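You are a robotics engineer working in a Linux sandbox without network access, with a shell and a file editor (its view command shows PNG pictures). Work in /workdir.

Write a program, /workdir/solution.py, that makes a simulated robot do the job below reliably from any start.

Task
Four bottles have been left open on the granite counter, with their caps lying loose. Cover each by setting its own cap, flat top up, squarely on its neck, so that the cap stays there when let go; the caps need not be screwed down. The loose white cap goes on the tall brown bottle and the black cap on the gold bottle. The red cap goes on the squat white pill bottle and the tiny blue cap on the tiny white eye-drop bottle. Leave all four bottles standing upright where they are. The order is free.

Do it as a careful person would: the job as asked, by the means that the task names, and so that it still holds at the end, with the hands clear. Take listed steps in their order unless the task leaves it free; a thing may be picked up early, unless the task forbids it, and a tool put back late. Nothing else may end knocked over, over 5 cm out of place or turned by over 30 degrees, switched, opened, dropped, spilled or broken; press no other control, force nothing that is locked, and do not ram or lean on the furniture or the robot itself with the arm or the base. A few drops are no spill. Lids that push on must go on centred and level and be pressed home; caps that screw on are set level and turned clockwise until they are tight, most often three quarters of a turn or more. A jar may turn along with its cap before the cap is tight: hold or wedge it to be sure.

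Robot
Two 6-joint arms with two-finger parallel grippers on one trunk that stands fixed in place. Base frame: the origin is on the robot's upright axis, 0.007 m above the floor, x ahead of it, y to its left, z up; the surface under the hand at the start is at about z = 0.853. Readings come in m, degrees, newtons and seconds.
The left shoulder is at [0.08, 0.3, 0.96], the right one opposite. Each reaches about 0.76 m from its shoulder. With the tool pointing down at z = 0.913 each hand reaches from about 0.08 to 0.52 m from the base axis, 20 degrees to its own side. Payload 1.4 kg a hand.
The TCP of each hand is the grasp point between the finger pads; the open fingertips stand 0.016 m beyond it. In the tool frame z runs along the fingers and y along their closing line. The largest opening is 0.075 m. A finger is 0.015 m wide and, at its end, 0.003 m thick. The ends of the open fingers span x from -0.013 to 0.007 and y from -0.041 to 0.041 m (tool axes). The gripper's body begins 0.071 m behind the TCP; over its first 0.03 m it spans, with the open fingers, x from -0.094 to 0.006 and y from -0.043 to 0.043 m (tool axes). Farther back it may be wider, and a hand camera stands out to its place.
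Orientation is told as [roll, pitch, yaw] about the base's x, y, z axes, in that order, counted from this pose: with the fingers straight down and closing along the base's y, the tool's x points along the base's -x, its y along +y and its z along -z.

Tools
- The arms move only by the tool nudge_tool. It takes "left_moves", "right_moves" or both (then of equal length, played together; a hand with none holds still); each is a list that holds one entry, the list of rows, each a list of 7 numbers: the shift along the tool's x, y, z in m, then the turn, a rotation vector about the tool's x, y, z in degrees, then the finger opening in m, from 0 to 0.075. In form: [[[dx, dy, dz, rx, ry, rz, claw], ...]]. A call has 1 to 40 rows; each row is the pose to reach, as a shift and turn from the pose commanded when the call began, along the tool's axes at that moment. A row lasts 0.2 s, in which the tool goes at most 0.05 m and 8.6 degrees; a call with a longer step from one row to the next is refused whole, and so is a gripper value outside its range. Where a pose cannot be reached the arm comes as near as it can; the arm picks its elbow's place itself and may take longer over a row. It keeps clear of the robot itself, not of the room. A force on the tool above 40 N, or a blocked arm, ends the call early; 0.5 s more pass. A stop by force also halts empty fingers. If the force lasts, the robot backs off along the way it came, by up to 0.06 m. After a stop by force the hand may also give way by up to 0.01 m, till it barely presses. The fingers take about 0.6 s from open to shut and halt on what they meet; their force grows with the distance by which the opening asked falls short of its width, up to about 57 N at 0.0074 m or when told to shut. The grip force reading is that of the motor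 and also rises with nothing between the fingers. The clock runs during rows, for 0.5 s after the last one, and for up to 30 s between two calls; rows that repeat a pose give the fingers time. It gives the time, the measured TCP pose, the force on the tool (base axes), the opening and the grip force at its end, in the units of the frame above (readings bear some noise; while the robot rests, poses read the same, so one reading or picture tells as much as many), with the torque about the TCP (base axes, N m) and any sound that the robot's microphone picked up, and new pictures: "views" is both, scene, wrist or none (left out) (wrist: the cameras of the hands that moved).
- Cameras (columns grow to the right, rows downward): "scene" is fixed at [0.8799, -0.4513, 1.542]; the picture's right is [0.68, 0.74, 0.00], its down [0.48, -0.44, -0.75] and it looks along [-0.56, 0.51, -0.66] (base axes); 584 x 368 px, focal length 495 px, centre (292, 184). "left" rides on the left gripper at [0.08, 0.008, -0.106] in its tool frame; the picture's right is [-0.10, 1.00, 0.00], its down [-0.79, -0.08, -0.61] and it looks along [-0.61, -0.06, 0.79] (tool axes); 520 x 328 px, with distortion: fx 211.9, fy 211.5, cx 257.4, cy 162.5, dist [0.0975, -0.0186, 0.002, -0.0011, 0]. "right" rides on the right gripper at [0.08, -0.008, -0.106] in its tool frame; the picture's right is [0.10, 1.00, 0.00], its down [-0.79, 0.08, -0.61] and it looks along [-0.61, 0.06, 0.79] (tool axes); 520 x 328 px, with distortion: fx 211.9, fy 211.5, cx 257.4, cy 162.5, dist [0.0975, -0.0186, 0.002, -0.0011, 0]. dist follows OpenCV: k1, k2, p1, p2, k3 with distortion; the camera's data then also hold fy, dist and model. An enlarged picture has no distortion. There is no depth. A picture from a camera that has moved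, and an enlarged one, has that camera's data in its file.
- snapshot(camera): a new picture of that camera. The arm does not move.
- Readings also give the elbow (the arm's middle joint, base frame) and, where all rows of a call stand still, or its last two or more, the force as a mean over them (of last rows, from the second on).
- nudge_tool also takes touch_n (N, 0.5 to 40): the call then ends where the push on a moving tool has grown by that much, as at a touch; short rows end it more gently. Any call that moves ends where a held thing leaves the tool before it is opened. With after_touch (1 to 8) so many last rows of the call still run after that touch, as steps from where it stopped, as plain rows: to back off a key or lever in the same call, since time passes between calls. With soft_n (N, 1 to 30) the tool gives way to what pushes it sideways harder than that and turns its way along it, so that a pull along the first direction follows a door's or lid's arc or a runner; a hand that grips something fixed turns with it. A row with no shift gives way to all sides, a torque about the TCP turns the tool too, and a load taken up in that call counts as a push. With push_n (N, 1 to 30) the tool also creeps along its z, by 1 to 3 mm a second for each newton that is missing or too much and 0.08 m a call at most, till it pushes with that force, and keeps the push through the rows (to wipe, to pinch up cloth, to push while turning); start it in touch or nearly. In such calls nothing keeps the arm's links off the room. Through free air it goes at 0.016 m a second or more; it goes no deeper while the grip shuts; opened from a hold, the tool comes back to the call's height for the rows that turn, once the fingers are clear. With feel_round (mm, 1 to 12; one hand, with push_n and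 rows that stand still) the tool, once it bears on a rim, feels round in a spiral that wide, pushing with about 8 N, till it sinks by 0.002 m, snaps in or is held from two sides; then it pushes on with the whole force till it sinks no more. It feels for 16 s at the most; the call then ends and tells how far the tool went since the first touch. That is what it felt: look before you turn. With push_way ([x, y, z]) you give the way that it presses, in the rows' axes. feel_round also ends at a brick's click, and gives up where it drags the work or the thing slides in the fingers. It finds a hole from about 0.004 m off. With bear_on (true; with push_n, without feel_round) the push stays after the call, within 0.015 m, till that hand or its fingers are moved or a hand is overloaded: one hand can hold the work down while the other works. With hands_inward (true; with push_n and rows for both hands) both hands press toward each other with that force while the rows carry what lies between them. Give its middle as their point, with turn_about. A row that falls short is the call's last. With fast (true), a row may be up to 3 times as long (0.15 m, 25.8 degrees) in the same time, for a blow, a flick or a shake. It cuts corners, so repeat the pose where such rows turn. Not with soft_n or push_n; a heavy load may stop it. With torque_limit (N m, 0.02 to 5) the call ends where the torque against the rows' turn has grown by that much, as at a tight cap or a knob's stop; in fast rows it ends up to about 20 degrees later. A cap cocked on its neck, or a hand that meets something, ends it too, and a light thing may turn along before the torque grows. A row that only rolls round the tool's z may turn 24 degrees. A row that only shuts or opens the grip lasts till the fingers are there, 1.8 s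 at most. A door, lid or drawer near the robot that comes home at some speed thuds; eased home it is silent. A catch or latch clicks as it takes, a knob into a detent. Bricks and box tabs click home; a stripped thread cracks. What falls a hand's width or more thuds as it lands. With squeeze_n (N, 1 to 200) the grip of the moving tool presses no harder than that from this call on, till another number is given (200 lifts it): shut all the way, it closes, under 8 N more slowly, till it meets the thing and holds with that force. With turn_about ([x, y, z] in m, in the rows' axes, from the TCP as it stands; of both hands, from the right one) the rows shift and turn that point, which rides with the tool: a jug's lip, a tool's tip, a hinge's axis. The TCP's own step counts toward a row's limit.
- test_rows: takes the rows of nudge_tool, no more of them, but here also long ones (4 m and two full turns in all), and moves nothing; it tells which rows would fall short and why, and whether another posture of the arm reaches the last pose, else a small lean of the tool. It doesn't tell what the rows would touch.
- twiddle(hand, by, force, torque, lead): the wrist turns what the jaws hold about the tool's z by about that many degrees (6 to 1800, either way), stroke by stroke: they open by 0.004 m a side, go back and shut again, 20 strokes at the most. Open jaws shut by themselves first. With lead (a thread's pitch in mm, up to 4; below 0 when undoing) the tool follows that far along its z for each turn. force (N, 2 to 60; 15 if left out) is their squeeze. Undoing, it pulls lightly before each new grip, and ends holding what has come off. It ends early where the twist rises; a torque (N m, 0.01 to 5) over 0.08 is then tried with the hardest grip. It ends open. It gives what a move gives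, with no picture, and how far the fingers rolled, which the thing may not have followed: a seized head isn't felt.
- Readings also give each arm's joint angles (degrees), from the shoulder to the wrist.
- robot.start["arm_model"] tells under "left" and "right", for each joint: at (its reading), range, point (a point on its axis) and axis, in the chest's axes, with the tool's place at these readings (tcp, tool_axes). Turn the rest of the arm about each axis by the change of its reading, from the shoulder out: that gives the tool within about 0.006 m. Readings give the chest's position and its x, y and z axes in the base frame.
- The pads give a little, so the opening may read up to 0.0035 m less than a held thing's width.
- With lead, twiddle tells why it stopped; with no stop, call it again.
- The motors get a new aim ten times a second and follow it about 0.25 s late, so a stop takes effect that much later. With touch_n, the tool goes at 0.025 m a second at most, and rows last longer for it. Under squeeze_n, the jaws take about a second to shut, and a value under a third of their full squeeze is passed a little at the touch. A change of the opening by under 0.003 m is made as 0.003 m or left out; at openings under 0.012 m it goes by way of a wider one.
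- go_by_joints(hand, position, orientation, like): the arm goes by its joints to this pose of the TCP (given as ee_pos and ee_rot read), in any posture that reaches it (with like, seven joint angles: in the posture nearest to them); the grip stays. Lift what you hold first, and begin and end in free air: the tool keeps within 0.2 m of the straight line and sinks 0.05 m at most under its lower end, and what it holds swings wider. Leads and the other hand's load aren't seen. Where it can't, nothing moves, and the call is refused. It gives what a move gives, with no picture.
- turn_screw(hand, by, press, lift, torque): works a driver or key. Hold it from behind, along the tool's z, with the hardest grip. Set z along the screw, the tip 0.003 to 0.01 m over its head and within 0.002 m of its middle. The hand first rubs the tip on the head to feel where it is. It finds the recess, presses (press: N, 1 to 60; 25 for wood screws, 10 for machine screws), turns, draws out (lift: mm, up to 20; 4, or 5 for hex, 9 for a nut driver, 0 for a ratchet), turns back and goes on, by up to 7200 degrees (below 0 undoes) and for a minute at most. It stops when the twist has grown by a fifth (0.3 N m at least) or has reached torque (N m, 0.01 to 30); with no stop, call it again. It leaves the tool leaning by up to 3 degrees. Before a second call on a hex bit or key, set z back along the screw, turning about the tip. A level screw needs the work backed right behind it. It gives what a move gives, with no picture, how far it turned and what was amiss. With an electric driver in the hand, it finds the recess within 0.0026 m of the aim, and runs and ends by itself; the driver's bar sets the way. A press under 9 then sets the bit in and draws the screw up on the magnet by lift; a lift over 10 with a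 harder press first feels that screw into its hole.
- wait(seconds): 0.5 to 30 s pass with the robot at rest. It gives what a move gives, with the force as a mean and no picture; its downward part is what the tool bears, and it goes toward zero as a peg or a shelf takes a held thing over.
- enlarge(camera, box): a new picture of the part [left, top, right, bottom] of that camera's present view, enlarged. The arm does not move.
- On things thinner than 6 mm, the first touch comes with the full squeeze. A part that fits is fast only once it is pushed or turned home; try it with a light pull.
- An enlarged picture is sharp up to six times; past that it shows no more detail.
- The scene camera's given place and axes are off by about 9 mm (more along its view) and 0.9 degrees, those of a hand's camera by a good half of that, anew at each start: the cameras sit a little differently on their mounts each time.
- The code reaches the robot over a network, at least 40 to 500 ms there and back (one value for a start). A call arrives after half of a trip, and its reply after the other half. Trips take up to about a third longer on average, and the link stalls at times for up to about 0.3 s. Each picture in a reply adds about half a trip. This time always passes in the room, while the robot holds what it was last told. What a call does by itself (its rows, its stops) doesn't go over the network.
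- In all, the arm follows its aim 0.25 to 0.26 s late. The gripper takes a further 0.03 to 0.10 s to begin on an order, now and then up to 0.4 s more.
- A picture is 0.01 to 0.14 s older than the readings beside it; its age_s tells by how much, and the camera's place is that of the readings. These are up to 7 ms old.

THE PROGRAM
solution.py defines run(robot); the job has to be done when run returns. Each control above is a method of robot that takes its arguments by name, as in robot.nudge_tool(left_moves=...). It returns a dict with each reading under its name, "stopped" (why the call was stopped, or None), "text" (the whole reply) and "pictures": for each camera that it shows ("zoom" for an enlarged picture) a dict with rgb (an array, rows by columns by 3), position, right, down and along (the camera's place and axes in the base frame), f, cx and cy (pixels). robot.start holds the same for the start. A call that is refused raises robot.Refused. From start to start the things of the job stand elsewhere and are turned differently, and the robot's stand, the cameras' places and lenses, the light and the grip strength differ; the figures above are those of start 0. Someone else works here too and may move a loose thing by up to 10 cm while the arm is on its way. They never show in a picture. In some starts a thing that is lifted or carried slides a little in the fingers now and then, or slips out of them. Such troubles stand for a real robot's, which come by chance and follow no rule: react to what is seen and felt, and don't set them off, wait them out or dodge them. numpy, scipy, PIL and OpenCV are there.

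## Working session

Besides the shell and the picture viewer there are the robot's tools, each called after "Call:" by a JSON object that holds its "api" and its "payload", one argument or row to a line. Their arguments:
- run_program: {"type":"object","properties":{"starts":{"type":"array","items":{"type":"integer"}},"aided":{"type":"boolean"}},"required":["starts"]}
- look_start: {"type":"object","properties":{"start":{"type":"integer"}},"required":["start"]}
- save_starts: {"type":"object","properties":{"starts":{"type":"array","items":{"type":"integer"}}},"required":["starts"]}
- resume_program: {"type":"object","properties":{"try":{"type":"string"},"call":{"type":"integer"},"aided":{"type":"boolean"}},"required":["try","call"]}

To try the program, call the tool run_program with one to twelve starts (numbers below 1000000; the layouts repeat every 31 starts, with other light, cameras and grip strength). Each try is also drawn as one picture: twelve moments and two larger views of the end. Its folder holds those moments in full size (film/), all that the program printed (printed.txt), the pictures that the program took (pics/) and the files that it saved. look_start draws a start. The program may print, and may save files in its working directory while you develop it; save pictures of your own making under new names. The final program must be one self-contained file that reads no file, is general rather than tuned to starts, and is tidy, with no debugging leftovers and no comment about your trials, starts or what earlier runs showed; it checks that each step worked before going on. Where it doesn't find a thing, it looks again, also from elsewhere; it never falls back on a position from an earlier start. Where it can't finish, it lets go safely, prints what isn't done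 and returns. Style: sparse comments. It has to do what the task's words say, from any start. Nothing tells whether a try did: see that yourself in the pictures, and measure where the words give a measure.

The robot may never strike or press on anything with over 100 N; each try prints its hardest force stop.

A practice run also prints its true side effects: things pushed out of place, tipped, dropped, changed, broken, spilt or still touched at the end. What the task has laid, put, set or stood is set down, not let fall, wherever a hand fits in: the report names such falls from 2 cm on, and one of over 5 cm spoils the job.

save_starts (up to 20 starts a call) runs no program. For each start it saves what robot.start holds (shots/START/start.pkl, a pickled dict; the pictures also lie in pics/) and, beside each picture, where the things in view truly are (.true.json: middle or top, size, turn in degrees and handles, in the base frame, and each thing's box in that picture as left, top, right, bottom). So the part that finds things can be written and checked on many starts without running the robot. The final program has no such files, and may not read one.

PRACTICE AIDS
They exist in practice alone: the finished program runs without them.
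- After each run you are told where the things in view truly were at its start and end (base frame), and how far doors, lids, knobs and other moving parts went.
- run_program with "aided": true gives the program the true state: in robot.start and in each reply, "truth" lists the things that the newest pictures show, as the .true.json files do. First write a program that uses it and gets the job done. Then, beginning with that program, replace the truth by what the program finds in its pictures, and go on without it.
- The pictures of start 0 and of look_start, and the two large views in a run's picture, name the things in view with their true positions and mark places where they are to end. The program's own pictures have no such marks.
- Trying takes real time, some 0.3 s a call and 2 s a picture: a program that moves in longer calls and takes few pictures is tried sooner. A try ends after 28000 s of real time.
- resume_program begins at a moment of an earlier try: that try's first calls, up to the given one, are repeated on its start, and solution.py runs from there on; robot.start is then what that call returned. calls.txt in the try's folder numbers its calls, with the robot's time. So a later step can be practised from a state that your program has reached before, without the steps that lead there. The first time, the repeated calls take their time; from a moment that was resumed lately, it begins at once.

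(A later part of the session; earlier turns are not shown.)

View /workdir/runs/028_start3138/film.png

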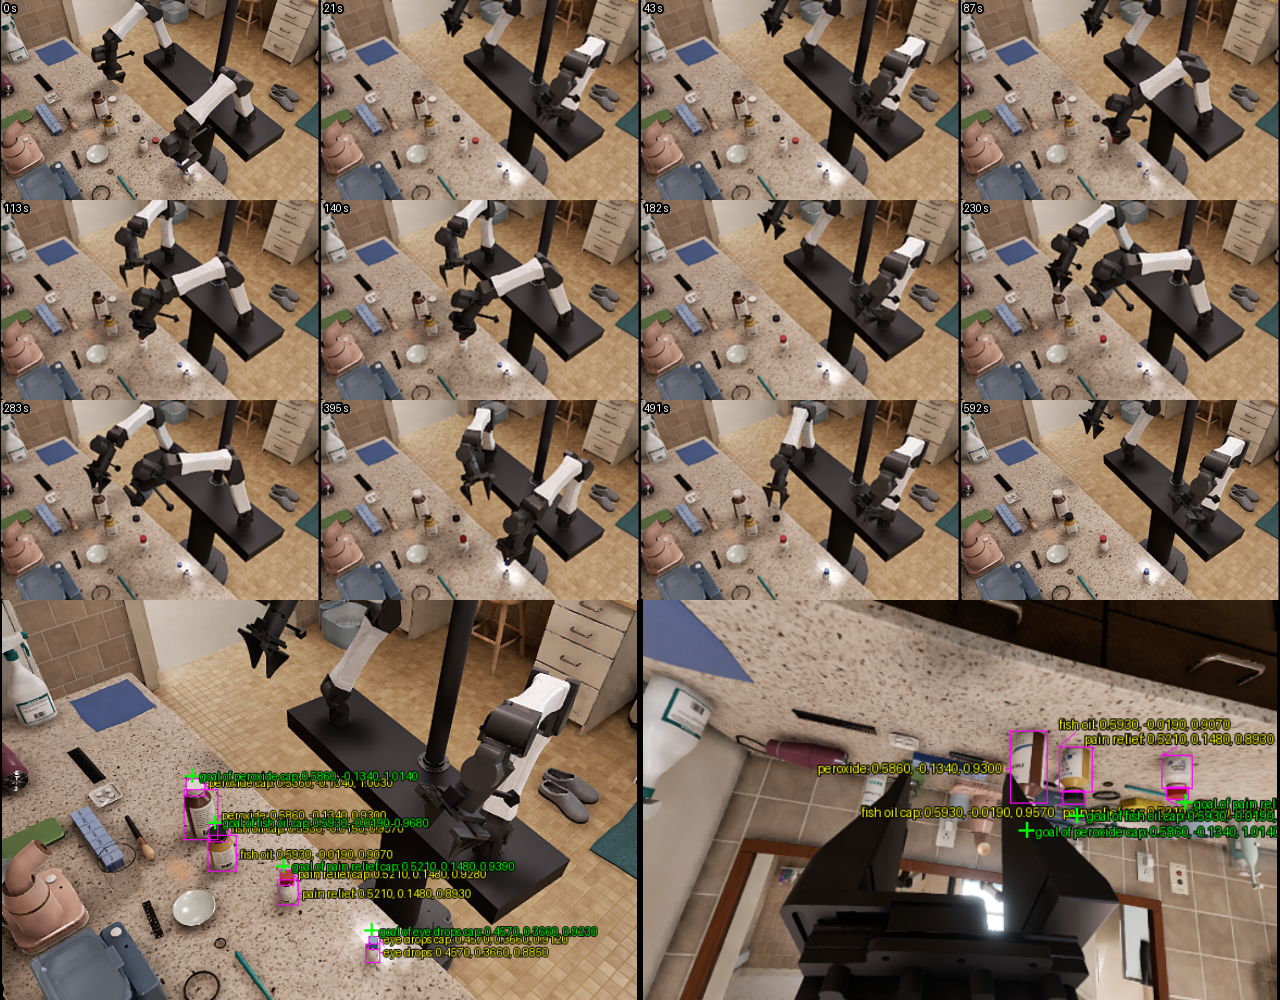

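Call:
{"api": "run_program", "payload": {
  "starts": [620008,620009,620010,620011,620012,620013,620014,620015,620016,620017,620018,620019]
}}

```text
start 620008: the program ran to its end; ended at 421 s after 465 calls; force stops 0; side effects: none; picture: runs/029_start620008/film.png
truly, at the start (base frame, m): eye drops cap middle [0.498, 0.178, 0.869], turned -4.0 degrees; eye drops middle [0.669, 0.048, 0.89], turned 114.0 degrees; pain relief cap middle [0.486, 0.018, 0.869], turned -4.0 degrees; pain relief middle [0.513, 0.084, 0.897], turned 53.0 degrees; fish oil cap middle [0.464, -0.141, 0.869], turned -4.0 degrees; fish oil middle [0.584, -0.118, 0.912], turned 131.0 degrees; peroxide cap middle [0.471, -0.322, 0.869], turned -4.0 degrees; peroxide middle [0.584, -0.303, 0.935], turned -164.0 degrees; makeup brush middle [0.699, -0.359, 0.872], turned 81.0 degrees; third oak chest top drawer middle [0.65, -0.441, 0.752], slid to 0.0 (shut 0.0, open 0.42); first oak chest top drawer middle [0.71, 0.367, 0.752], slid to 0.0 (shut 0.0, open 0.42); calcium tablet middle [0.674, -0.535, 0.868], turned 76.0 degrees; toothbrush middle [0.725, 0.131, 0.871], turned 84.0 degrees; calcium tablet middle [0.672, -0.559, 0.868], turned -4.0 degrees; pill dish middle [0.685, -0.548, 0.866], turned -4.0 degrees; ring dish middle [0.718, -0.099, 0.871], turned -4.0 degrees
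truly, at the end (base frame, m): eye drops cap middle [0.667, 0.049, 0.917], turned -33.0 degrees; eye drops middle [0.667, 0.049, 0.89], turned 114.0 degrees; pain relief cap middle [0.511, 0.082, 0.932], turned -3.0 degrees; pain relief middle [0.511, 0.082, 0.897], turned 54.0 degrees; fish oil cap middle [0.584, -0.118, 0.962], turned -7.0 degrees; fish oil middle [0.584, -0.118, 0.912], turned 131.0 degrees; peroxide cap middle [0.581, -0.304, 1.007], turned -2.0 degrees; peroxide middle [0.581, -0.304, 0.935], turned -163.0 degrees
truly, parts that move: third oak chest top drawer slides from 0 (shut) to 420 (open) mm: 0 at the start, 0 to 0 on the way, 0 at the end; first oak chest top drawer slides from 0 (shut) to 420 (open) mm: 0 at the start, 0 to 0 on the way, 0 at the end; blue monday lid turns from 0 (shut) to 115 (open) degrees: -0 at the start, -0 to -0 on the way, -0 at the end; blue tuesday lid turns from 0 (shut) to 115 (open) degrees: -0 at the start, -0 to -0 on the way, -0 at the end; blue wednesday lid turns from 0 (shut) to 115 (open) degrees: -0 at the start, -0 to -0 on the way, -0 at the end; blue sunday lid turns from 0 (shut) to 115 (open) degrees: -0 at the start, -0 to -0 on the way, -0 at the end; blue thursday lid turns from 0 (shut) to 115 (open) degrees: -0 at the start, -0 to -0 on the way, -0 at the end; watch band link turns from -30 (shut) to 30 (open) degrees: -0 at the start, -0 to -0 on the way, -0 at the end

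start 620009: the program ran to its end; ended at 484 s after 423 calls; force stops 0; side effects: none; picture: runs/029_start620009/film.png
truly, at the start (base frame, m): eye drops cap middle [0.492, 0.26, 0.866], turned 3.0 degrees; eye drops middle [0.526, 0.159, 0.887], turned -148.0 degrees; pain relief cap middle [0.5, 0.1, 0.866], turned 3.0 degrees; pain relief middle [0.646, 0.111, 0.894], turned 135.0 degrees; fish oil cap middle [0.498, -0.06, 0.866], turned 3.0 degrees; fish oil middle [0.647, 0.028, 0.909], turned 52.0 degrees; peroxide cap middle [0.528, -0.239, 0.866], turned 3.0 degrees; peroxide middle [0.666, -0.091, 0.932], turned -21.0 degrees; toothbrush middle [0.723, 0.242, 0.868], turned 91.0 degrees; third oak chest top drawer middle [0.72, -0.334, 0.749], slid to 0.0 (shut 0.0, open 0.42); first oak chest top drawer middle [0.678, 0.475, 0.749], slid to 0.0 (shut 0.0, open 0.42); makeup brush middle [0.758, -0.247, 0.869], turned 88.0 degrees; calcium tablet middle [0.756, -0.425, 0.865], turned 83.0 degrees; calcium tablet middle [0.757, -0.449, 0.865], turned 3.0 degrees; gold ring middle [0.74, 0.113, 0.861], turned 3.0 degrees; pill dish middle [0.768, -0.436, 0.863], turned 3.0 degrees
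truly, at the end (base frame, m): eye drops cap middle [0.523, 0.157, 0.914], turned -9.0 degrees; eye drops middle [0.523, 0.157, 0.887], turned -149.0 degrees; pain relief cap middle [0.643, 0.112, 0.929], turned -85.0 degrees; pain relief middle [0.643, 0.112, 0.894], turned 135.0 degrees; fish oil cap middle [0.647, 0.029, 0.959], turned 10.0 degrees; fish oil middle [0.647, 0.029, 0.909], turned 52.0 degrees; peroxide cap middle [0.665, -0.091, 1.004], turned 14.0 degrees; peroxide middle [0.665, -0.091, 0.932], turned -21.0 degrees
truly, parts that move: third oak chest top drawer slides from 0 (shut) to 420 (open) mm: 0 at the start, 0 to 0 on the way, 0 at the end; first oak chest top drawer slides from 0 (shut) to 420 (open) mm: 0 at the start, 0 to 0 on the way, 0 at the end; third oak chest third drawer slides from 0 (shut) to 420 (open) mm: 0 at the start, 0 to 0 on the way, 0 at the end; blue tuesday lid turns from 0 (shut) to 115 (open) degrees: -0 at the start, -0 to -0 on the way, -0 at the end; second oak cupboard drawer slides from 0 (shut) to 420 (open) mm: 0 at the start, 0 to 0 on the way, 0 at the end; watch band link turns from -30 (shut) to 30 (open) degrees: -0 at the start, -0 to -0 on the way, -0 at the end; first oak chest third drawer slides from 0 (shut) to 420 (open) mm: 0 at the start, 0 to 0 on the way, 0 at the end; watch band link turns from -30 (shut) to 30 (open) degrees: -0 at the start, -0 to -0 on the way, -0 at the end

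start 620010: the program ran to its end; ended at 408 s after 347 calls; force stops 0; side effects: none; picture: runs/029_start620010/film.png
truly, at the start (base frame, m): eye drops cap middle [0.512, 0.178, 0.862], turned -5.0 degrees; eye drops middle [0.457, 0.164, 0.883], turned -120.0 degrees; pain relief cap middle [0.498, 0.018, 0.862], turned -5.0 degrees; pain relief middle [0.552, -0.036, 0.89], turned 29.0 degrees; fish oil cap middle [0.473, -0.14, 0.862], turned -5.0 degrees; fish oil middle [0.622, -0.235, 0.905], turned -10.0 degrees; peroxide cap middle [0.476, -0.321, 0.862], turned -5.0 degrees; peroxide middle [0.599, -0.149, 0.928], turned -95.0 degrees; makeup brush middle [0.703, -0.362, 0.865], turned 80.0 degrees; third oak chest top drawer middle [0.653, -0.443, 0.745], slid to 0.0 (shut 0.0, open 0.42); night guard middle [0.758, 0.266, 0.859], turned 15.0 degrees; first oak chest top drawer middle [0.728, 0.363, 0.745], slid to 0.0 (shut 0.0, open 0.42); calcium tablet middle [0.675, -0.538, 0.861], turned 75.0 degrees; toothbrush middle [0.739, 0.127, 0.864], turned 83.0 degrees; calcium tablet middle [0.673, -0.562, 0.861], turned -5.0 degrees; pill dish middle [0.686, -0.551, 0.859], turned -5.0 degrees
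truly, at the end (base frame, m): eye drops cap middle [0.453, 0.164, 0.91], turned -27.0 degrees; eye drops middle [0.453, 0.164, 0.883], turned -119.0 degrees; pain relief cap middle [0.551, -0.034, 0.926], turned -5.0 degrees; pain relief middle [0.551, -0.034, 0.891], turned 29.0 degrees; fish oil cap middle [0.621, -0.234, 0.955], turned -6.0 degrees; fish oil middle [0.621, -0.234, 0.905], turned -9.0 degrees; peroxide cap middle [0.597, -0.15, 1.001], turned 12.0 degrees; peroxide middle [0.597, -0.15, 0.928], turned -95.0 degrees
truly, parts that move: third oak chest top drawer slides from 0 (shut) to 420 (open) mm: 0 at the start, 0 to 0 on the way, 0 at the end; first oak chest top drawer slides from 0 (shut) to 420 (open) mm: 0 at the start, 0 to 0 on the way, 0 at the end; blue wednesday lid turns from 0 (shut) to 115 (open) degrees: -0 at the start, -0 to -0 on the way, -0 at the end; blue sunday lid turns from 0 (shut) to 115 (open) degrees: -0 at the start, -0 to -0 on the way, -0 at the end; blue monday lid turns from 0 (shut) to 115 (open) degrees: -0 at the start, -0 to -0 on the way, -0 at the end; blue tuesday lid turns from 0 (shut) to 115 (open) degrees: -0 at the start, -0 to -0 on the way, -0 at the end; watch band link turns from -30 (shut) to 30 (open) degrees: -0 at the start, -0 to -0 on the way, -0 at the end; ultrasonic start button slides from 0 (shut) to 3 (open) mm: -0 at the start, -0 to -0 on the way, -0 at the end

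start 620011: the program ran to its end; ended at 381 s after 385 calls; force stops 0; side effects: none; picture: runs/029_start620011/film.png
truly, at the start (base frame, m): eye drops cap middle [0.479, 0.193, 0.869], turned -3.0 degrees; eye drops middle [0.606, 0.228, 0.89], turned 174.0 degrees; pain relief cap middle [0.469, 0.033, 0.869], turned -3.0 degrees; pain relief middle [0.589, 0.09, 0.898], turned 38.0 degrees; fish oil cap middle [0.45, -0.126, 0.869], turned -3.0 degrees; fish oil middle [0.604, -0.105, 0.913], turned -1.0 degrees; peroxide cap middle [0.459, -0.307, 0.869], turned -3.0 degrees; peroxide middle [0.453, -0.236, 0.935], turned -107.0 degrees; first oak chest top drawer middle [0.688, 0.385, 0.752], slid to 0.0 (shut 0.0, open 0.42); toothbrush middle [0.707, 0.149, 0.871], turned 85.0 degrees; third oak chest top drawer middle [0.639, -0.424, 0.752], slid to 0.0 (shut 0.0, open 0.42); makeup brush middle [0.687, -0.341, 0.872], turned 82.0 degrees; first oak chest third drawer middle [0.684, 0.385, 0.599], slid to 0.0 (shut 0.0, open 0.42); gold ring middle [0.709, 0.019, 0.864], turned -3.0 degrees; calcium tablet middle [0.664, -0.518, 0.868], turned 77.0 degrees; calcium tablet middle [0.663, -0.542, 0.868], turned -3.0 degrees
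truly, at the end (base frame, m): eye drops cap middle [0.603, 0.229, 0.918], turned 3.0 degrees; eye drops middle [0.603, 0.229, 0.89], turned 174.0 degrees; pain relief cap middle [0.586, 0.089, 0.933], turned 5.0 degrees; pain relief middle [0.586, 0.089, 0.898], turned 38.0 degrees; fish oil cap middle [0.604, -0.106, 0.963], turned 10.0 degrees; fish oil middle [0.604, -0.106, 0.913], turned -1.0 degrees; peroxide cap middle [0.451, -0.237, 1.008], turned -71.0 degrees; peroxide middle [0.451, -0.237, 0.935], turned -107.0 degrees
truly, parts that move: first oak chest top drawer slides from 0 (shut) to 420 (open) mm: 0 at the start, 0 to 0 on the way, 0 at the end; third oak chest top drawer slides from 0 (shut) to 420 (open) mm: 0 at the start, 0 to 0 on the way, 0 at the end; first oak chest third drawer slides from 0 (shut) to 420 (open) mm: 0 at the start, 0 to 0 on the way, 0 at the end; second oak cupboard drawer slides from 0 (shut) to 420 (open) mm: 0 at the start, 0 to 0 on the way, 0 at the end; watch band link turns from -30 (shut) to 30 (open) degrees: 0 at the start, 0 to 0 on the way, -0 at the end; sanitizer start button slides from 0 (shut) to 3 (open) mm: -0 at the start, -0 to -0 on the way, -0 at the end; watch band link turns from -30 (shut) to 30 (open) degrees: 0 at the start, 0 to 0 on the way, 0 at the end; watch band link turns from -30 (shut) to 30 (open) degrees: -0 at the start, -0 to -0 on the way, -0 at the end

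start 620012: the program ran to its end; ended at 576 s after 595 calls; force stops 0; side effects: none; picture: runs/029_start620012/film.png
truly, at the start (base frame, m): eye drops cap middle [0.449, 0.205, 0.871], turned 0.0 degrees; eye drops middle [0.572, 0.261, 0.892], turned 97.0 degrees; pain relief cap middle [0.449, 0.045, 0.871], turned 0.0 degrees; pain relief middle [0.551, 0.125, 0.9], turned 97.0 degrees; fish oil cap middle [0.44, -0.115, 0.871], turned 0.0 degrees; fish oil middle [0.59, 0.032, 0.915], turned -140.0 degrees; peroxide cap middle [0.461, -0.294, 0.871], turned 0.0 degrees; peroxide middle [0.538, -0.248, 0.937], turned -111.0 degrees; night guard middle [0.684, 0.317, 0.868], turned 20.0 degrees; third oak chest top drawer middle [0.648, -0.399, 0.755], slid to 0.0 (shut 0.0, open 0.42); first oak chest top drawer middle [0.645, 0.411, 0.755], slid to 0.0 (shut 0.0, open 0.42); toothbrush middle [0.679, 0.176, 0.873], turned 88.0 degrees; electric toothbrush middle [0.698, 0.466, 0.966], turned -90.0 degrees; pill dish middle [0.691, -0.504, 0.868], turned 0.0 degrees; yellow sponge middle [0.769, 0.222, 0.879]; soaking cup middle [0.768, 0.387, 0.901], turned 0.0 degrees
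truly, at the end (base frame, m): eye drops cap middle [0.57, 0.259, 0.92], turned 10.0 degrees; eye drops middle [0.57, 0.259, 0.892], turned 97.0 degrees; pain relief cap middle [0.548, 0.126, 0.935], turned 14.0 degrees; pain relief middle [0.548, 0.126, 0.9], turned 97.0 degrees; fish oil cap middle [0.589, 0.03, 0.965], turned 16.0 degrees; fish oil middle [0.589, 0.03, 0.915], turned -140.0 degrees; peroxide cap middle [0.538, -0.25, 1.01], turned -19.0 degrees; peroxide middle [0.538, -0.25, 0.937], turned -112.0 degrees
truly, parts that move: third oak chest top drawer slides from 0 (shut) to 420 (open) mm: 0 at the start, 0 to 0 on the way, 0 at the end; first oak chest top drawer slides from 0 (shut) to 420 (open) mm: 0 at the start, 0 to 0 on the way, 0 at the end; third oak chest third drawer slides from 0 (shut) to 420 (open) mm: 0 at the start, 0 to 0 on the way, 0 at the end; second oak cupboard drawer slides from 0 (shut) to 420 (open) mm: 0 at the start, 0 to 0 on the way, 0 at the end; watch band link turns from -30 (shut) to 30 (open) degrees: 0 at the start, 0 to 0 on the way, 0 at the end; watch band link turns from -30 (shut) to 30 (open) degrees: 0 at the start, 0 to 0 on the way, 0 at the end; watch band link turns from -30 (shut) to 30 (open) degrees: 0 at the start, 0 to 0 on the way, 0 at the end; toothbrush button slides from 0 (shut) to 3 (open) mm: -0 at the start, -0 to -0 on the way, -0 at the end

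start 620013: the program ran to its end; ended at 436 s after 395 calls; force stops 0; side effects: none; picture: runs/029_start620013/film.png
truly, at the start (base frame, m): eye drops cap middle [0.447, 0.301, 0.872], turned 6.0 degrees; eye drops middle [0.629, 0.188, 0.893], turned 19.0 degrees; pain relief cap middle [0.464, 0.142, 0.872], turned 6.0 degrees; pain relief middle [0.43, 0.203, 0.9], turned -85.0 degrees; fish oil cap middle [0.47, -0.018, 0.872], turned 6.0 degrees; fish oil middle [0.573, -0.004, 0.915], turned -30.0 degrees; peroxide cap middle [0.508, -0.195, 0.872], turned 6.0 degrees; peroxide middle [0.636, -0.105, 0.938], turned -117.0 degrees; toothbrush middle [0.679, 0.295, 0.874], turned 94.0 degrees; night guard middle [0.671, 0.435, 0.869], turned 26.0 degrees; gold ring middle [0.702, 0.166, 0.867], turned 6.0 degrees; third oak chest top drawer middle [0.705, -0.281, 0.755], slid to 0.0 (shut 0.0, open 0.42); first oak chest top drawer middle [0.623, 0.525, 0.755], slid to 0.0 (shut 0.0, open 0.42); second oak cupboard drawer middle [0.663, 0.122, 0.74], slid to 0.0 (shut 0.0, open 0.42); makeup brush middle [0.739, -0.192, 0.875], turned 91.0 degrees; yellow sponge middle [0.764, 0.348, 0.879]
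truly, at the end (base frame, m): eye drops cap middle [0.629, 0.187, 0.92], turned -12.0 degrees; eye drops middle [0.629, 0.187, 0.893], turned 19.0 degrees; pain relief cap middle [0.428, 0.203, 0.935], turned 35.0 degrees; pain relief middle [0.428, 0.203, 0.9], turned -86.0 degrees; fish oil cap middle [0.572, -0.006, 0.965], turned 3.0 degrees; fish oil middle [0.572, -0.006, 0.915], turned -30.0 degrees; peroxide cap middle [0.634, -0.105, 1.01], turned 11.0 degrees; peroxide middle [0.634, -0.105, 0.938], turned -117.0 degrees
truly, parts that move: third oak chest top drawer slides from 0 (shut) to 420 (open) mm: 0 at the start, 0 to 0 on the way, 0 at the end; first oak chest top drawer slides from 0 (shut) to 420 (open) mm: 0 at the start, 0 to 0 on the way, 0 at the end; second oak cupboard drawer slides from 0 (shut) to 420 (open) mm: 0 at the start, 0 to 0 on the way, 0 at the end; third oak chest third drawer slides from 0 (shut) to 420 (open) mm: 0 at the start, 0 to 0 on the way, 0 at the end; watch band link turns from -30 (shut) to 30 (open) degrees: 0 at the start, 0 to 0 on the way, 0 at the end; watch band link turns from -30 (shut) to 30 (open) degrees: -0 at the start, -0 to -0 on the way, -0 at the end; watch band link turns from -30 (shut) to 30 (open) degrees: 0 at the start, 0 to 0 on the way, 0 at the end; watch band link turns from -30 (shut) to 30 (open) degrees: 0 at the start, 0 to 0 on the way, 0 at the end

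start 620014: the program ran to its end; ended at 449 s after 390 calls; force stops 0; side effects: none; picture: runs/029_start620014/film.png
truly, at the start (base frame, m): eye drops cap middle [0.529, 0.174, 0.876], turned -6.0 degrees; eye drops middle [0.649, 0.045, 0.897], turned -46.0 degrees; pain relief cap middle [0.512, 0.015, 0.876], turned -6.0 degrees; pain relief middle [0.648, -0.042, 0.904], turned 102.0 degrees; fish oil cap middle [0.485, -0.143, 0.876], turned -6.0 degrees; fish oil middle [0.645, -0.205, 0.919], turned 127.0 degrees; peroxide cap middle [0.486, -0.324, 0.876], turned -6.0 degrees; peroxide middle [0.591, -0.298, 0.942], turned -22.0 degrees; first oak chest top drawer middle [0.747, 0.356, 0.759], slid to 0.0 (shut 0.0, open 0.42); night guard middle [0.776, 0.259, 0.873], turned 14.0 degrees; toothbrush middle [0.755, 0.12, 0.878], turned 82.0 degrees; third oak chest top drawer middle [0.66, -0.449, 0.759], slid to 0.0 (shut 0.0, open 0.42); makeup brush middle [0.712, -0.369, 0.879], turned 79.0 degrees; first oak chest third drawer middle [0.744, 0.357, 0.606], slid to 0.0 (shut 0.0, open 0.42); calcium tablet middle [0.681, -0.544, 0.875], turned 74.0 degrees
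truly, at the end (base frame, m): eye drops cap middle [0.648, 0.049, 0.924], turned -16.0 degrees; eye drops middle [0.648, 0.049, 0.897], turned -45.0 degrees; pain relief cap middle [0.646, -0.043, 0.939], turned -1.0 degrees; pain relief middle [0.646, -0.043, 0.904], turned 102.0 degrees; fish oil cap middle [0.644, -0.205, 0.969], turned -37.0 degrees; fish oil middle [0.644, -0.205, 0.919], turned 127.0 degrees; peroxide cap middle [0.59, -0.299, 1.014], turned -2.0 degrees; peroxide middle [0.59, -0.299, 0.942], turned -22.0 degrees
truly, parts that move: first oak chest top drawer slides from 0 (shut) to 420 (open) mm: 0 at the start, 0 to 0 on the way, 0 at the end; third oak chest top drawer slides from 0 (shut) to 420 (open) mm: 0 at the start, 0 to 0 on the way, 0 at the end; first oak chest third drawer slides from 0 (shut) to 420 (open) mm: 0 at the start, 0 to 0 on the way, 0 at the end; blue monday lid turns from 0 (shut) to 115 (open) degrees: -0 at the start, -0 to -0 on the way, -0 at the end; blue sunday lid turns from 0 (shut) to 115 (open) degrees: -0 at the start, -0 to -0 on the way, -0 at the end; blue tuesday lid turns from 0 (shut) to 115 (open) degrees: -0 at the start, -0 to -0 on the way, -0 at the end; blue wednesday lid turns from 0 (shut) to 115 (open) degrees: -0 at the start, -0 to -0 on the way, -0 at the end; watch band link turns from -30 (shut) to 30 (open) degrees: -0 at the start, -0 to -0 on the way, -0 at the end

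start 620015: the program ran to its end; ended at 428 s after 377 calls; force stops 0; side effects: none; picture: runs/029_start620015/film.png
truly, at the start (base frame, m): eye drops cap middle [0.538, 0.169, 0.859], turned -6.0 degrees; eye drops middle [0.623, 0.174, 0.88], turned 14.0 degrees; pain relief cap middle [0.522, 0.01, 0.859], turned -6.0 degrees; pain relief middle [0.525, 0.109, 0.888], turned -141.0 degrees; fish oil cap middle [0.497, -0.148, 0.859], turned -6.0 degrees; fish oil middle [0.595, -0.137, 0.903], turned 37.0 degrees; peroxide cap middle [0.5, -0.329, 0.859], turned -6.0 degrees; peroxide middle [0.595, -0.267, 0.925], turned 64.0 degrees; makeup brush middle [0.727, -0.371, 0.862], turned 79.0 degrees; third oak chest top drawer middle [0.676, -0.452, 0.743], slid to 0.0 (shut 0.0, open 0.42); night guard middle [0.783, 0.257, 0.856], turned 14.0 degrees; first oak chest top drawer middle [0.754, 0.354, 0.743], slid to 0.0 (shut 0.0, open 0.42); calcium tablet middle [0.698, -0.547, 0.858], turned 74.0 degrees; ring dish middle [0.752, -0.113, 0.861], turned -6.0 degrees; calcium tablet middle [0.695, -0.571, 0.858], turned -6.0 degrees; toothbrush middle [0.764, 0.117, 0.861], turned 82.0 degrees
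truly, at the end (base frame, m): eye drops cap middle [0.621, 0.176, 0.908], turned 65.0 degrees; eye drops middle [0.621, 0.176, 0.88], turned 14.0 degrees; pain relief cap middle [0.522, 0.11, 0.923], turned -17.0 degrees; pain relief middle [0.522, 0.11, 0.888], turned -141.0 degrees; fish oil cap middle [0.589, -0.132, 0.953], turned -7.0 degrees; fish oil middle [0.589, -0.132, 0.903], turned 37.0 degrees; peroxide cap middle [0.593, -0.266, 0.998], turned -3.0 degrees; peroxide middle [0.593, -0.266, 0.925], turned 64.0 degrees
truly, parts that move: third oak chest top drawer slides from 0 (shut) to 420 (open) mm: 0 at the start, 0 to 0 on the way, 0 at the end; first oak chest top drawer slides from 0 (shut) to 420 (open) mm: 0 at the start, 0 to 0 on the way, 0 at the end; blue tuesday lid turns from 0 (shut) to 115 (open) degrees: -0 at the start, -0 to -0 on the way, -0 at the end; second oak cupboard drawer slides from 0 (shut) to 420 (open) mm: 0 at the start, 0 to 0 on the way, 0 at the end; watch band link turns from -30 (shut) to 30 (open) degrees: -0 at the start, -0 to -0 on the way, -0 at the end; watch band link turns from -30 (shut) to 30 (open) degrees: 0 at the start, 0 to 0 on the way, 0 at the end; watch band link turns from -30 (shut) to 30 (open) degrees: 0 at the start, 0 to 0 on the way, 0 at the end; watch band link turns from -30 (shut) to 30 (open) degrees: -0 at the start, -0 to -0 on the way, 0 at the end

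start 620016: the program ran to its end; ended at 543 s after 492 calls; force stops 0; side effects: none; picture: runs/029_start620016/film.png
truly, at the start (base frame, m): eye drops cap middle [0.459, 0.305, 0.859], turned 4.0 degrees; eye drops middle [0.475, 0.403, 0.88], turned 149.0 degrees; pain relief cap middle [0.47, 0.145, 0.859], turned 4.0 degrees; pain relief middle [0.571, 0.196, 0.888], turned -49.0 degrees; fish oil cap middle [0.47, -0.015, 0.859], turned 4.0 degrees; fish oil middle [0.464, 0.073, 0.903], turned -40.0 degrees; peroxide cap middle [0.502, -0.193, 0.859], turned 4.0 degrees; peroxide middle [0.452, -0.091, 0.925], turned -73.0 degrees; third oak chest top drawer middle [0.696, -0.286, 0.743], slid to 0.0 (shut 0.0, open 0.42); calcium tablet middle [0.733, -0.377, 0.858], turned 84.0 degrees; calcium tablet middle [0.734, -0.401, 0.858], turned 4.0 degrees; makeup brush middle [0.733, -0.198, 0.862], turned 89.0 degrees; pill dish middle [0.746, -0.388, 0.856], turned 4.0 degrees; calcium tablet middle [0.757, -0.375, 0.858], turned 124.0 degrees; calcium tablet middle [0.758, -0.399, 0.858], turned 44.0 degrees; first oak chest top drawer middle [0.643, 0.522, 0.743], slid to 0.0 (shut 0.0, open 0.42)
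truly, at the end (base frame, m): eye drops cap middle [0.472, 0.402, 0.908], turned 17.0 degrees; eye drops middle [0.472, 0.402, 0.88], turned 149.0 degrees; pain relief cap middle [0.567, 0.197, 0.923], turned 75.0 degrees; pain relief middle [0.567, 0.197, 0.888], turned -49.0 degrees; fish oil cap middle [0.462, 0.073, 0.953], turned 81.0 degrees; fish oil middle [0.462, 0.073, 0.903], turned -40.0 degrees; peroxide cap middle [0.453, -0.091, 0.998], turned 7.0 degrees; peroxide middle [0.453, -0.091, 0.925], turned -73.0 degrees
truly, parts that move: third oak chest top drawer slides from 0 (shut) to 420 (open) mm: 0 at the start, 0 to 0 on the way, 0 at the end; first oak chest top drawer slides from 0 (shut) to 420 (open) mm: 0 at the start, 0 to 0 on the way, 0 at the end; third oak chest third drawer slides from 0 (shut) to 420 (open) mm: 0 at the start, 0 to 0 on the way, 0 at the end; second oak cupboard drawer slides from 0 (shut) to 420 (open) mm: 0 at the start, 0 to 0 on the way, 0 at the end; watch band link turns from -30 (shut) to 30 (open) degrees: -0 at the start, -0 to -0 on the way, -0 at the end; first oak chest third drawer slides from 0 (shut) to 420 (open) mm: 0 at the start, 0 to 0 on the way, 0 at the end; sanitizer start button slides from 0 (shut) to 3 (open) mm: -0 at the start, -0 to -0 on the way, -0 at the end; toothbrush button slides from 0 (shut) to 3 (open) mm: -0 at the start, -0 to -0 on the way, -0 at the end

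start 620017: the program ran to its end; ended at 356 s after 362 calls; force stops 0; side effects: none; picture: runs/029_start620017/film.png
truly, at the start (base frame, m): eye drops cap middle [0.527, 0.155, 0.873], turned -6.0 degrees; eye drops middle [0.624, 0.042, 0.894], turned 79.0 degrees; pain relief cap middle [0.51, -0.004, 0.873], turned -6.0 degrees; pain relief middle [0.491, 0.055, 0.901], turned -50.0 degrees; fish oil cap middle [0.484, -0.162, 0.873], turned -6.0 degrees; fish oil middle [0.598, -0.09, 0.916], turned -103.0 degrees; peroxide cap middle [0.485, -0.343, 0.873], turned -6.0 degrees; peroxide middle [0.588, -0.283, 0.939], turned -173.0 degrees; third oak chest top drawer middle [0.661, -0.467, 0.756], slid to 0.0 (shut 0.0, open 0.42); first oak chest top drawer middle [0.744, 0.338, 0.756], slid to 0.0 (shut 0.0, open 0.42); night guard middle [0.773, 0.241, 0.87], turned 14.0 degrees; ring dish middle [0.739, -0.128, 0.875], turned -6.0 degrees; calcium tablet middle [0.682, -0.562, 0.872], turned 74.0 degrees; calcium tablet middle [0.679, -0.586, 0.872], turned -6.0 degrees; pill dish middle [0.692, -0.576, 0.87], turned -6.0 degrees; toothbrush middle [0.753, 0.102, 0.875], turned 82.0 degrees
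truly, at the end (base frame, m): eye drops cap middle [0.622, 0.043, 0.921], turned -21.0 degrees; eye drops middle [0.622, 0.043, 0.894], turned 79.0 degrees; pain relief cap middle [0.49, 0.054, 0.936], turned -50.0 degrees; pain relief middle [0.49, 0.054, 0.901], turned -50.0 degrees; fish oil cap middle [0.598, -0.091, 0.966], turned -6.0 degrees; fish oil middle [0.598, -0.091, 0.916], turned -103.0 degrees; peroxide cap middle [0.587, -0.282, 1.011], turned -12.0 degrees; peroxide middle [0.587, -0.282, 0.939], turned -173.0 degrees
truly, parts that move: third oak chest top drawer slides from 0 (shut) to 420 (open) mm: 0 at the start, 0 to 0 on the way, 0 at the end; first oak chest top drawer slides from 0 (shut) to 420 (open) mm: 0 at the start, 0 to 0 on the way, 0 at the end; second oak cupboard drawer slides from 0 (shut) to 420 (open) mm: 0 at the start, 0 to 0 on the way, 0 at the end; blue sunday lid turns from 0 (shut) to 115 (open) degrees: -0 at the start, -0 to -0 on the way, -0 at the end; blue tuesday lid turns from 0 (shut) to 115 (open) degrees: -0 at the start, -0 to -0 on the way, -0 at the end; blue wednesday lid turns from 0 (shut) to 115 (open) degrees: -0 at the start, -0 to -0 on the way, -0 at the end; watch band link turns from -30 (shut) to 30 (open) degrees: 0 at the start, 0 to 0 on the way, 0 at the end; watch band link turns from -30 (shut) to 30 (open) degrees: 0 at the start, 0 to 0 on the way, 0 at the end

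start 620018: the program ran to its end; ended at 504 s after 460 calls; force stops 0; side effects: none; picture: runs/029_start620018/film.png
truly, at the start (base frame, m): eye drops cap middle [0.54, 0.222, 0.865], turned -3.0 degrees; eye drops middle [0.609, 0.15, 0.886], turned -57.0 degrees; pain relief cap middle [0.533, 0.062, 0.865], turned -3.0 degrees; pain relief middle [0.647, 0.082, 0.894], turned 36.0 degrees; fish oil cap middle [0.515, -0.097, 0.865], turned -3.0 degrees; fish oil middle [0.644, 0.0, 0.909], turned 56.0 degrees; peroxide cap middle [0.527, -0.278, 0.865], turned -3.0 degrees; peroxide middle [0.612, -0.29, 0.931], turned 179.0 degrees; third oak chest top drawer middle [0.71, -0.391, 0.749], slid to 0.0 (shut 0.0, open 0.42); night guard middle [0.78, 0.322, 0.862], turned 17.0 degrees; toothbrush middle [0.768, 0.182, 0.867], turned 85.0 degrees; first oak chest top drawer middle [0.746, 0.418, 0.749], slid to 0.0 (shut 0.0, open 0.42); calcium tablet middle [0.735, -0.509, 0.864], turned -3.0 degrees; pill dish middle [0.748, -0.498, 0.862], turned -3.0 degrees; third oak chest third drawer middle [0.706, -0.391, 0.595], slid to 0.0 (shut 0.0, open 0.42); electric toothbrush middle [0.801, 0.471, 0.96], turned -93.0 degrees
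truly, at the end (base frame, m): eye drops cap middle [0.609, 0.151, 0.914], turned -10.0 degrees; eye drops middle [0.609, 0.151, 0.886], turned -57.0 degrees; pain relief cap middle [0.644, 0.083, 0.929], turned -17.0 degrees; pain relief middle [0.644, 0.083, 0.894], turned 36.0 degrees; fish oil cap middle [0.643, -0.001, 0.959], turned -1.0 degrees; fish oil middle [0.643, -0.001, 0.909], turned 56.0 degrees; peroxide cap middle [0.612, -0.289, 1.004], turned 2.0 degrees; peroxide middle [0.612, -0.289, 0.931], turned 179.0 degrees
truly, parts that move: third oak chest top drawer slides from 0 (shut) to 420 (open) mm: 0 at the start, 0 to 0 on the way, 0 at the end; first oak chest top drawer slides from 0 (shut) to 420 (open) mm: 0 at the start, 0 to 0 on the way, 0 at the end; third oak chest third drawer slides from 0 (shut) to 420 (open) mm: 0 at the start, 0 to 0 on the way, 0 at the end; second oak cupboard drawer slides from 0 (shut) to 420 (open) mm: 0 at the start, 0 to 0 on the way, 0 at the end; watch band link turns from -30 (shut) to 30 (open) degrees: -0 at the start, -0 to -0 on the way, -0 at the end; sanitizer start button slides from 0 (shut) to 3 (open) mm: -0 at the start, -0 to -0 on the way, -0 at the end; blue wednesday lid turns from 0 (shut) to 115 (open) degrees: -0 at the start, -0 to -0 on the way, -0 at the end; blue monday lid turns from 0 (shut) to 115 (open) degrees: -0 at the start, -0 to -0 on the way, -0 at the end

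start 620019: the program ran to its end; ended at 475 s after 394 calls; force stops 0; side effects: none; picture: runs/029_start620019/film.png
truly, at the start (base frame, m): eye drops cap middle [0.538, 0.205, 0.863], turned -4.0 degrees; eye drops middle [0.722, 0.11, 0.884], turned 172.0 degrees; pain relief cap middle [0.527, 0.046, 0.863], turned -4.0 degrees; pain relief middle [0.586, 0.112, 0.891], turned -104.0 degrees; fish oil cap middle [0.506, -0.113, 0.863], turned -4.0 degrees; fish oil middle [0.652, -0.124, 0.906], turned -72.0 degrees; peroxide cap middle [0.514, -0.294, 0.863], turned -4.0 degrees; peroxide middle [0.475, -0.209, 0.929], turned 91.0 degrees; night guard middle [0.781, 0.3, 0.86], turned 16.0 degrees; toothbrush middle [0.765, 0.16, 0.865], turned 84.0 degrees; first oak chest top drawer middle [0.748, 0.396, 0.746], slid to 0.0 (shut 0.0, open 0.42); third oak chest top drawer middle [0.694, -0.412, 0.746], slid to 0.0 (shut 0.0, open 0.42); electric toothbrush middle [0.804, 0.448, 0.958], turned -94.0 degrees
truly, at the end (base frame, m): eye drops cap middle [0.713, 0.115, 0.911], turned -28.0 degrees; eye drops middle [0.713, 0.115, 0.884], turned 172.0 degrees; pain relief cap middle [0.586, 0.113, 0.926], turned 9.0 degrees; pain relief middle [0.586, 0.113, 0.891], turned -104.0 degrees; fish oil cap middle [0.652, -0.123, 0.956], turned 44.0 degrees; fish oil middle [0.652, -0.123, 0.906], turned -72.0 degrees; peroxide cap middle [0.473, -0.208, 1.001], turned -65.0 degrees; peroxide middle [0.473, -0.208, 0.929], turned 90.0 degrees
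truly, parts that move: first oak chest top drawer slides from 0 (shut) to 420 (open) mm: 0 at the start, 0 to 0 on the way, 0 at the end; third oak chest top drawer slides from 0 (shut) to 420 (open) mm: 0 at the start, 0 to 0 on the way, 0 at the end; second oak cupboard drawer slides from 0 (shut) to 420 (open) mm: 0 at the start, 0 to 0 on the way, 0 at the end; watch band link turns from -30 (shut) to 30 (open) degrees: -0 at the start, -0 to -0 on the way, -0 at the end; watch band link turns from -30 (shut) to 30 (open) degrees: 0 at the start, 0 to 0 on the way, 0 at the end; watch band link turns from -30 (shut) to 30 (open) degrees: 0 at the start, 0 to 0 on the way, 0 at the end; watch band link turns from -30 (shut) to 30 (open) degrees: -0 at the start, -0 to -0 on the way, -0 at the end; watch band link turns from -30 (shut) to 30 (open) degrees: 0 at the start, 0 to 0 on the way, 0 at the end
```

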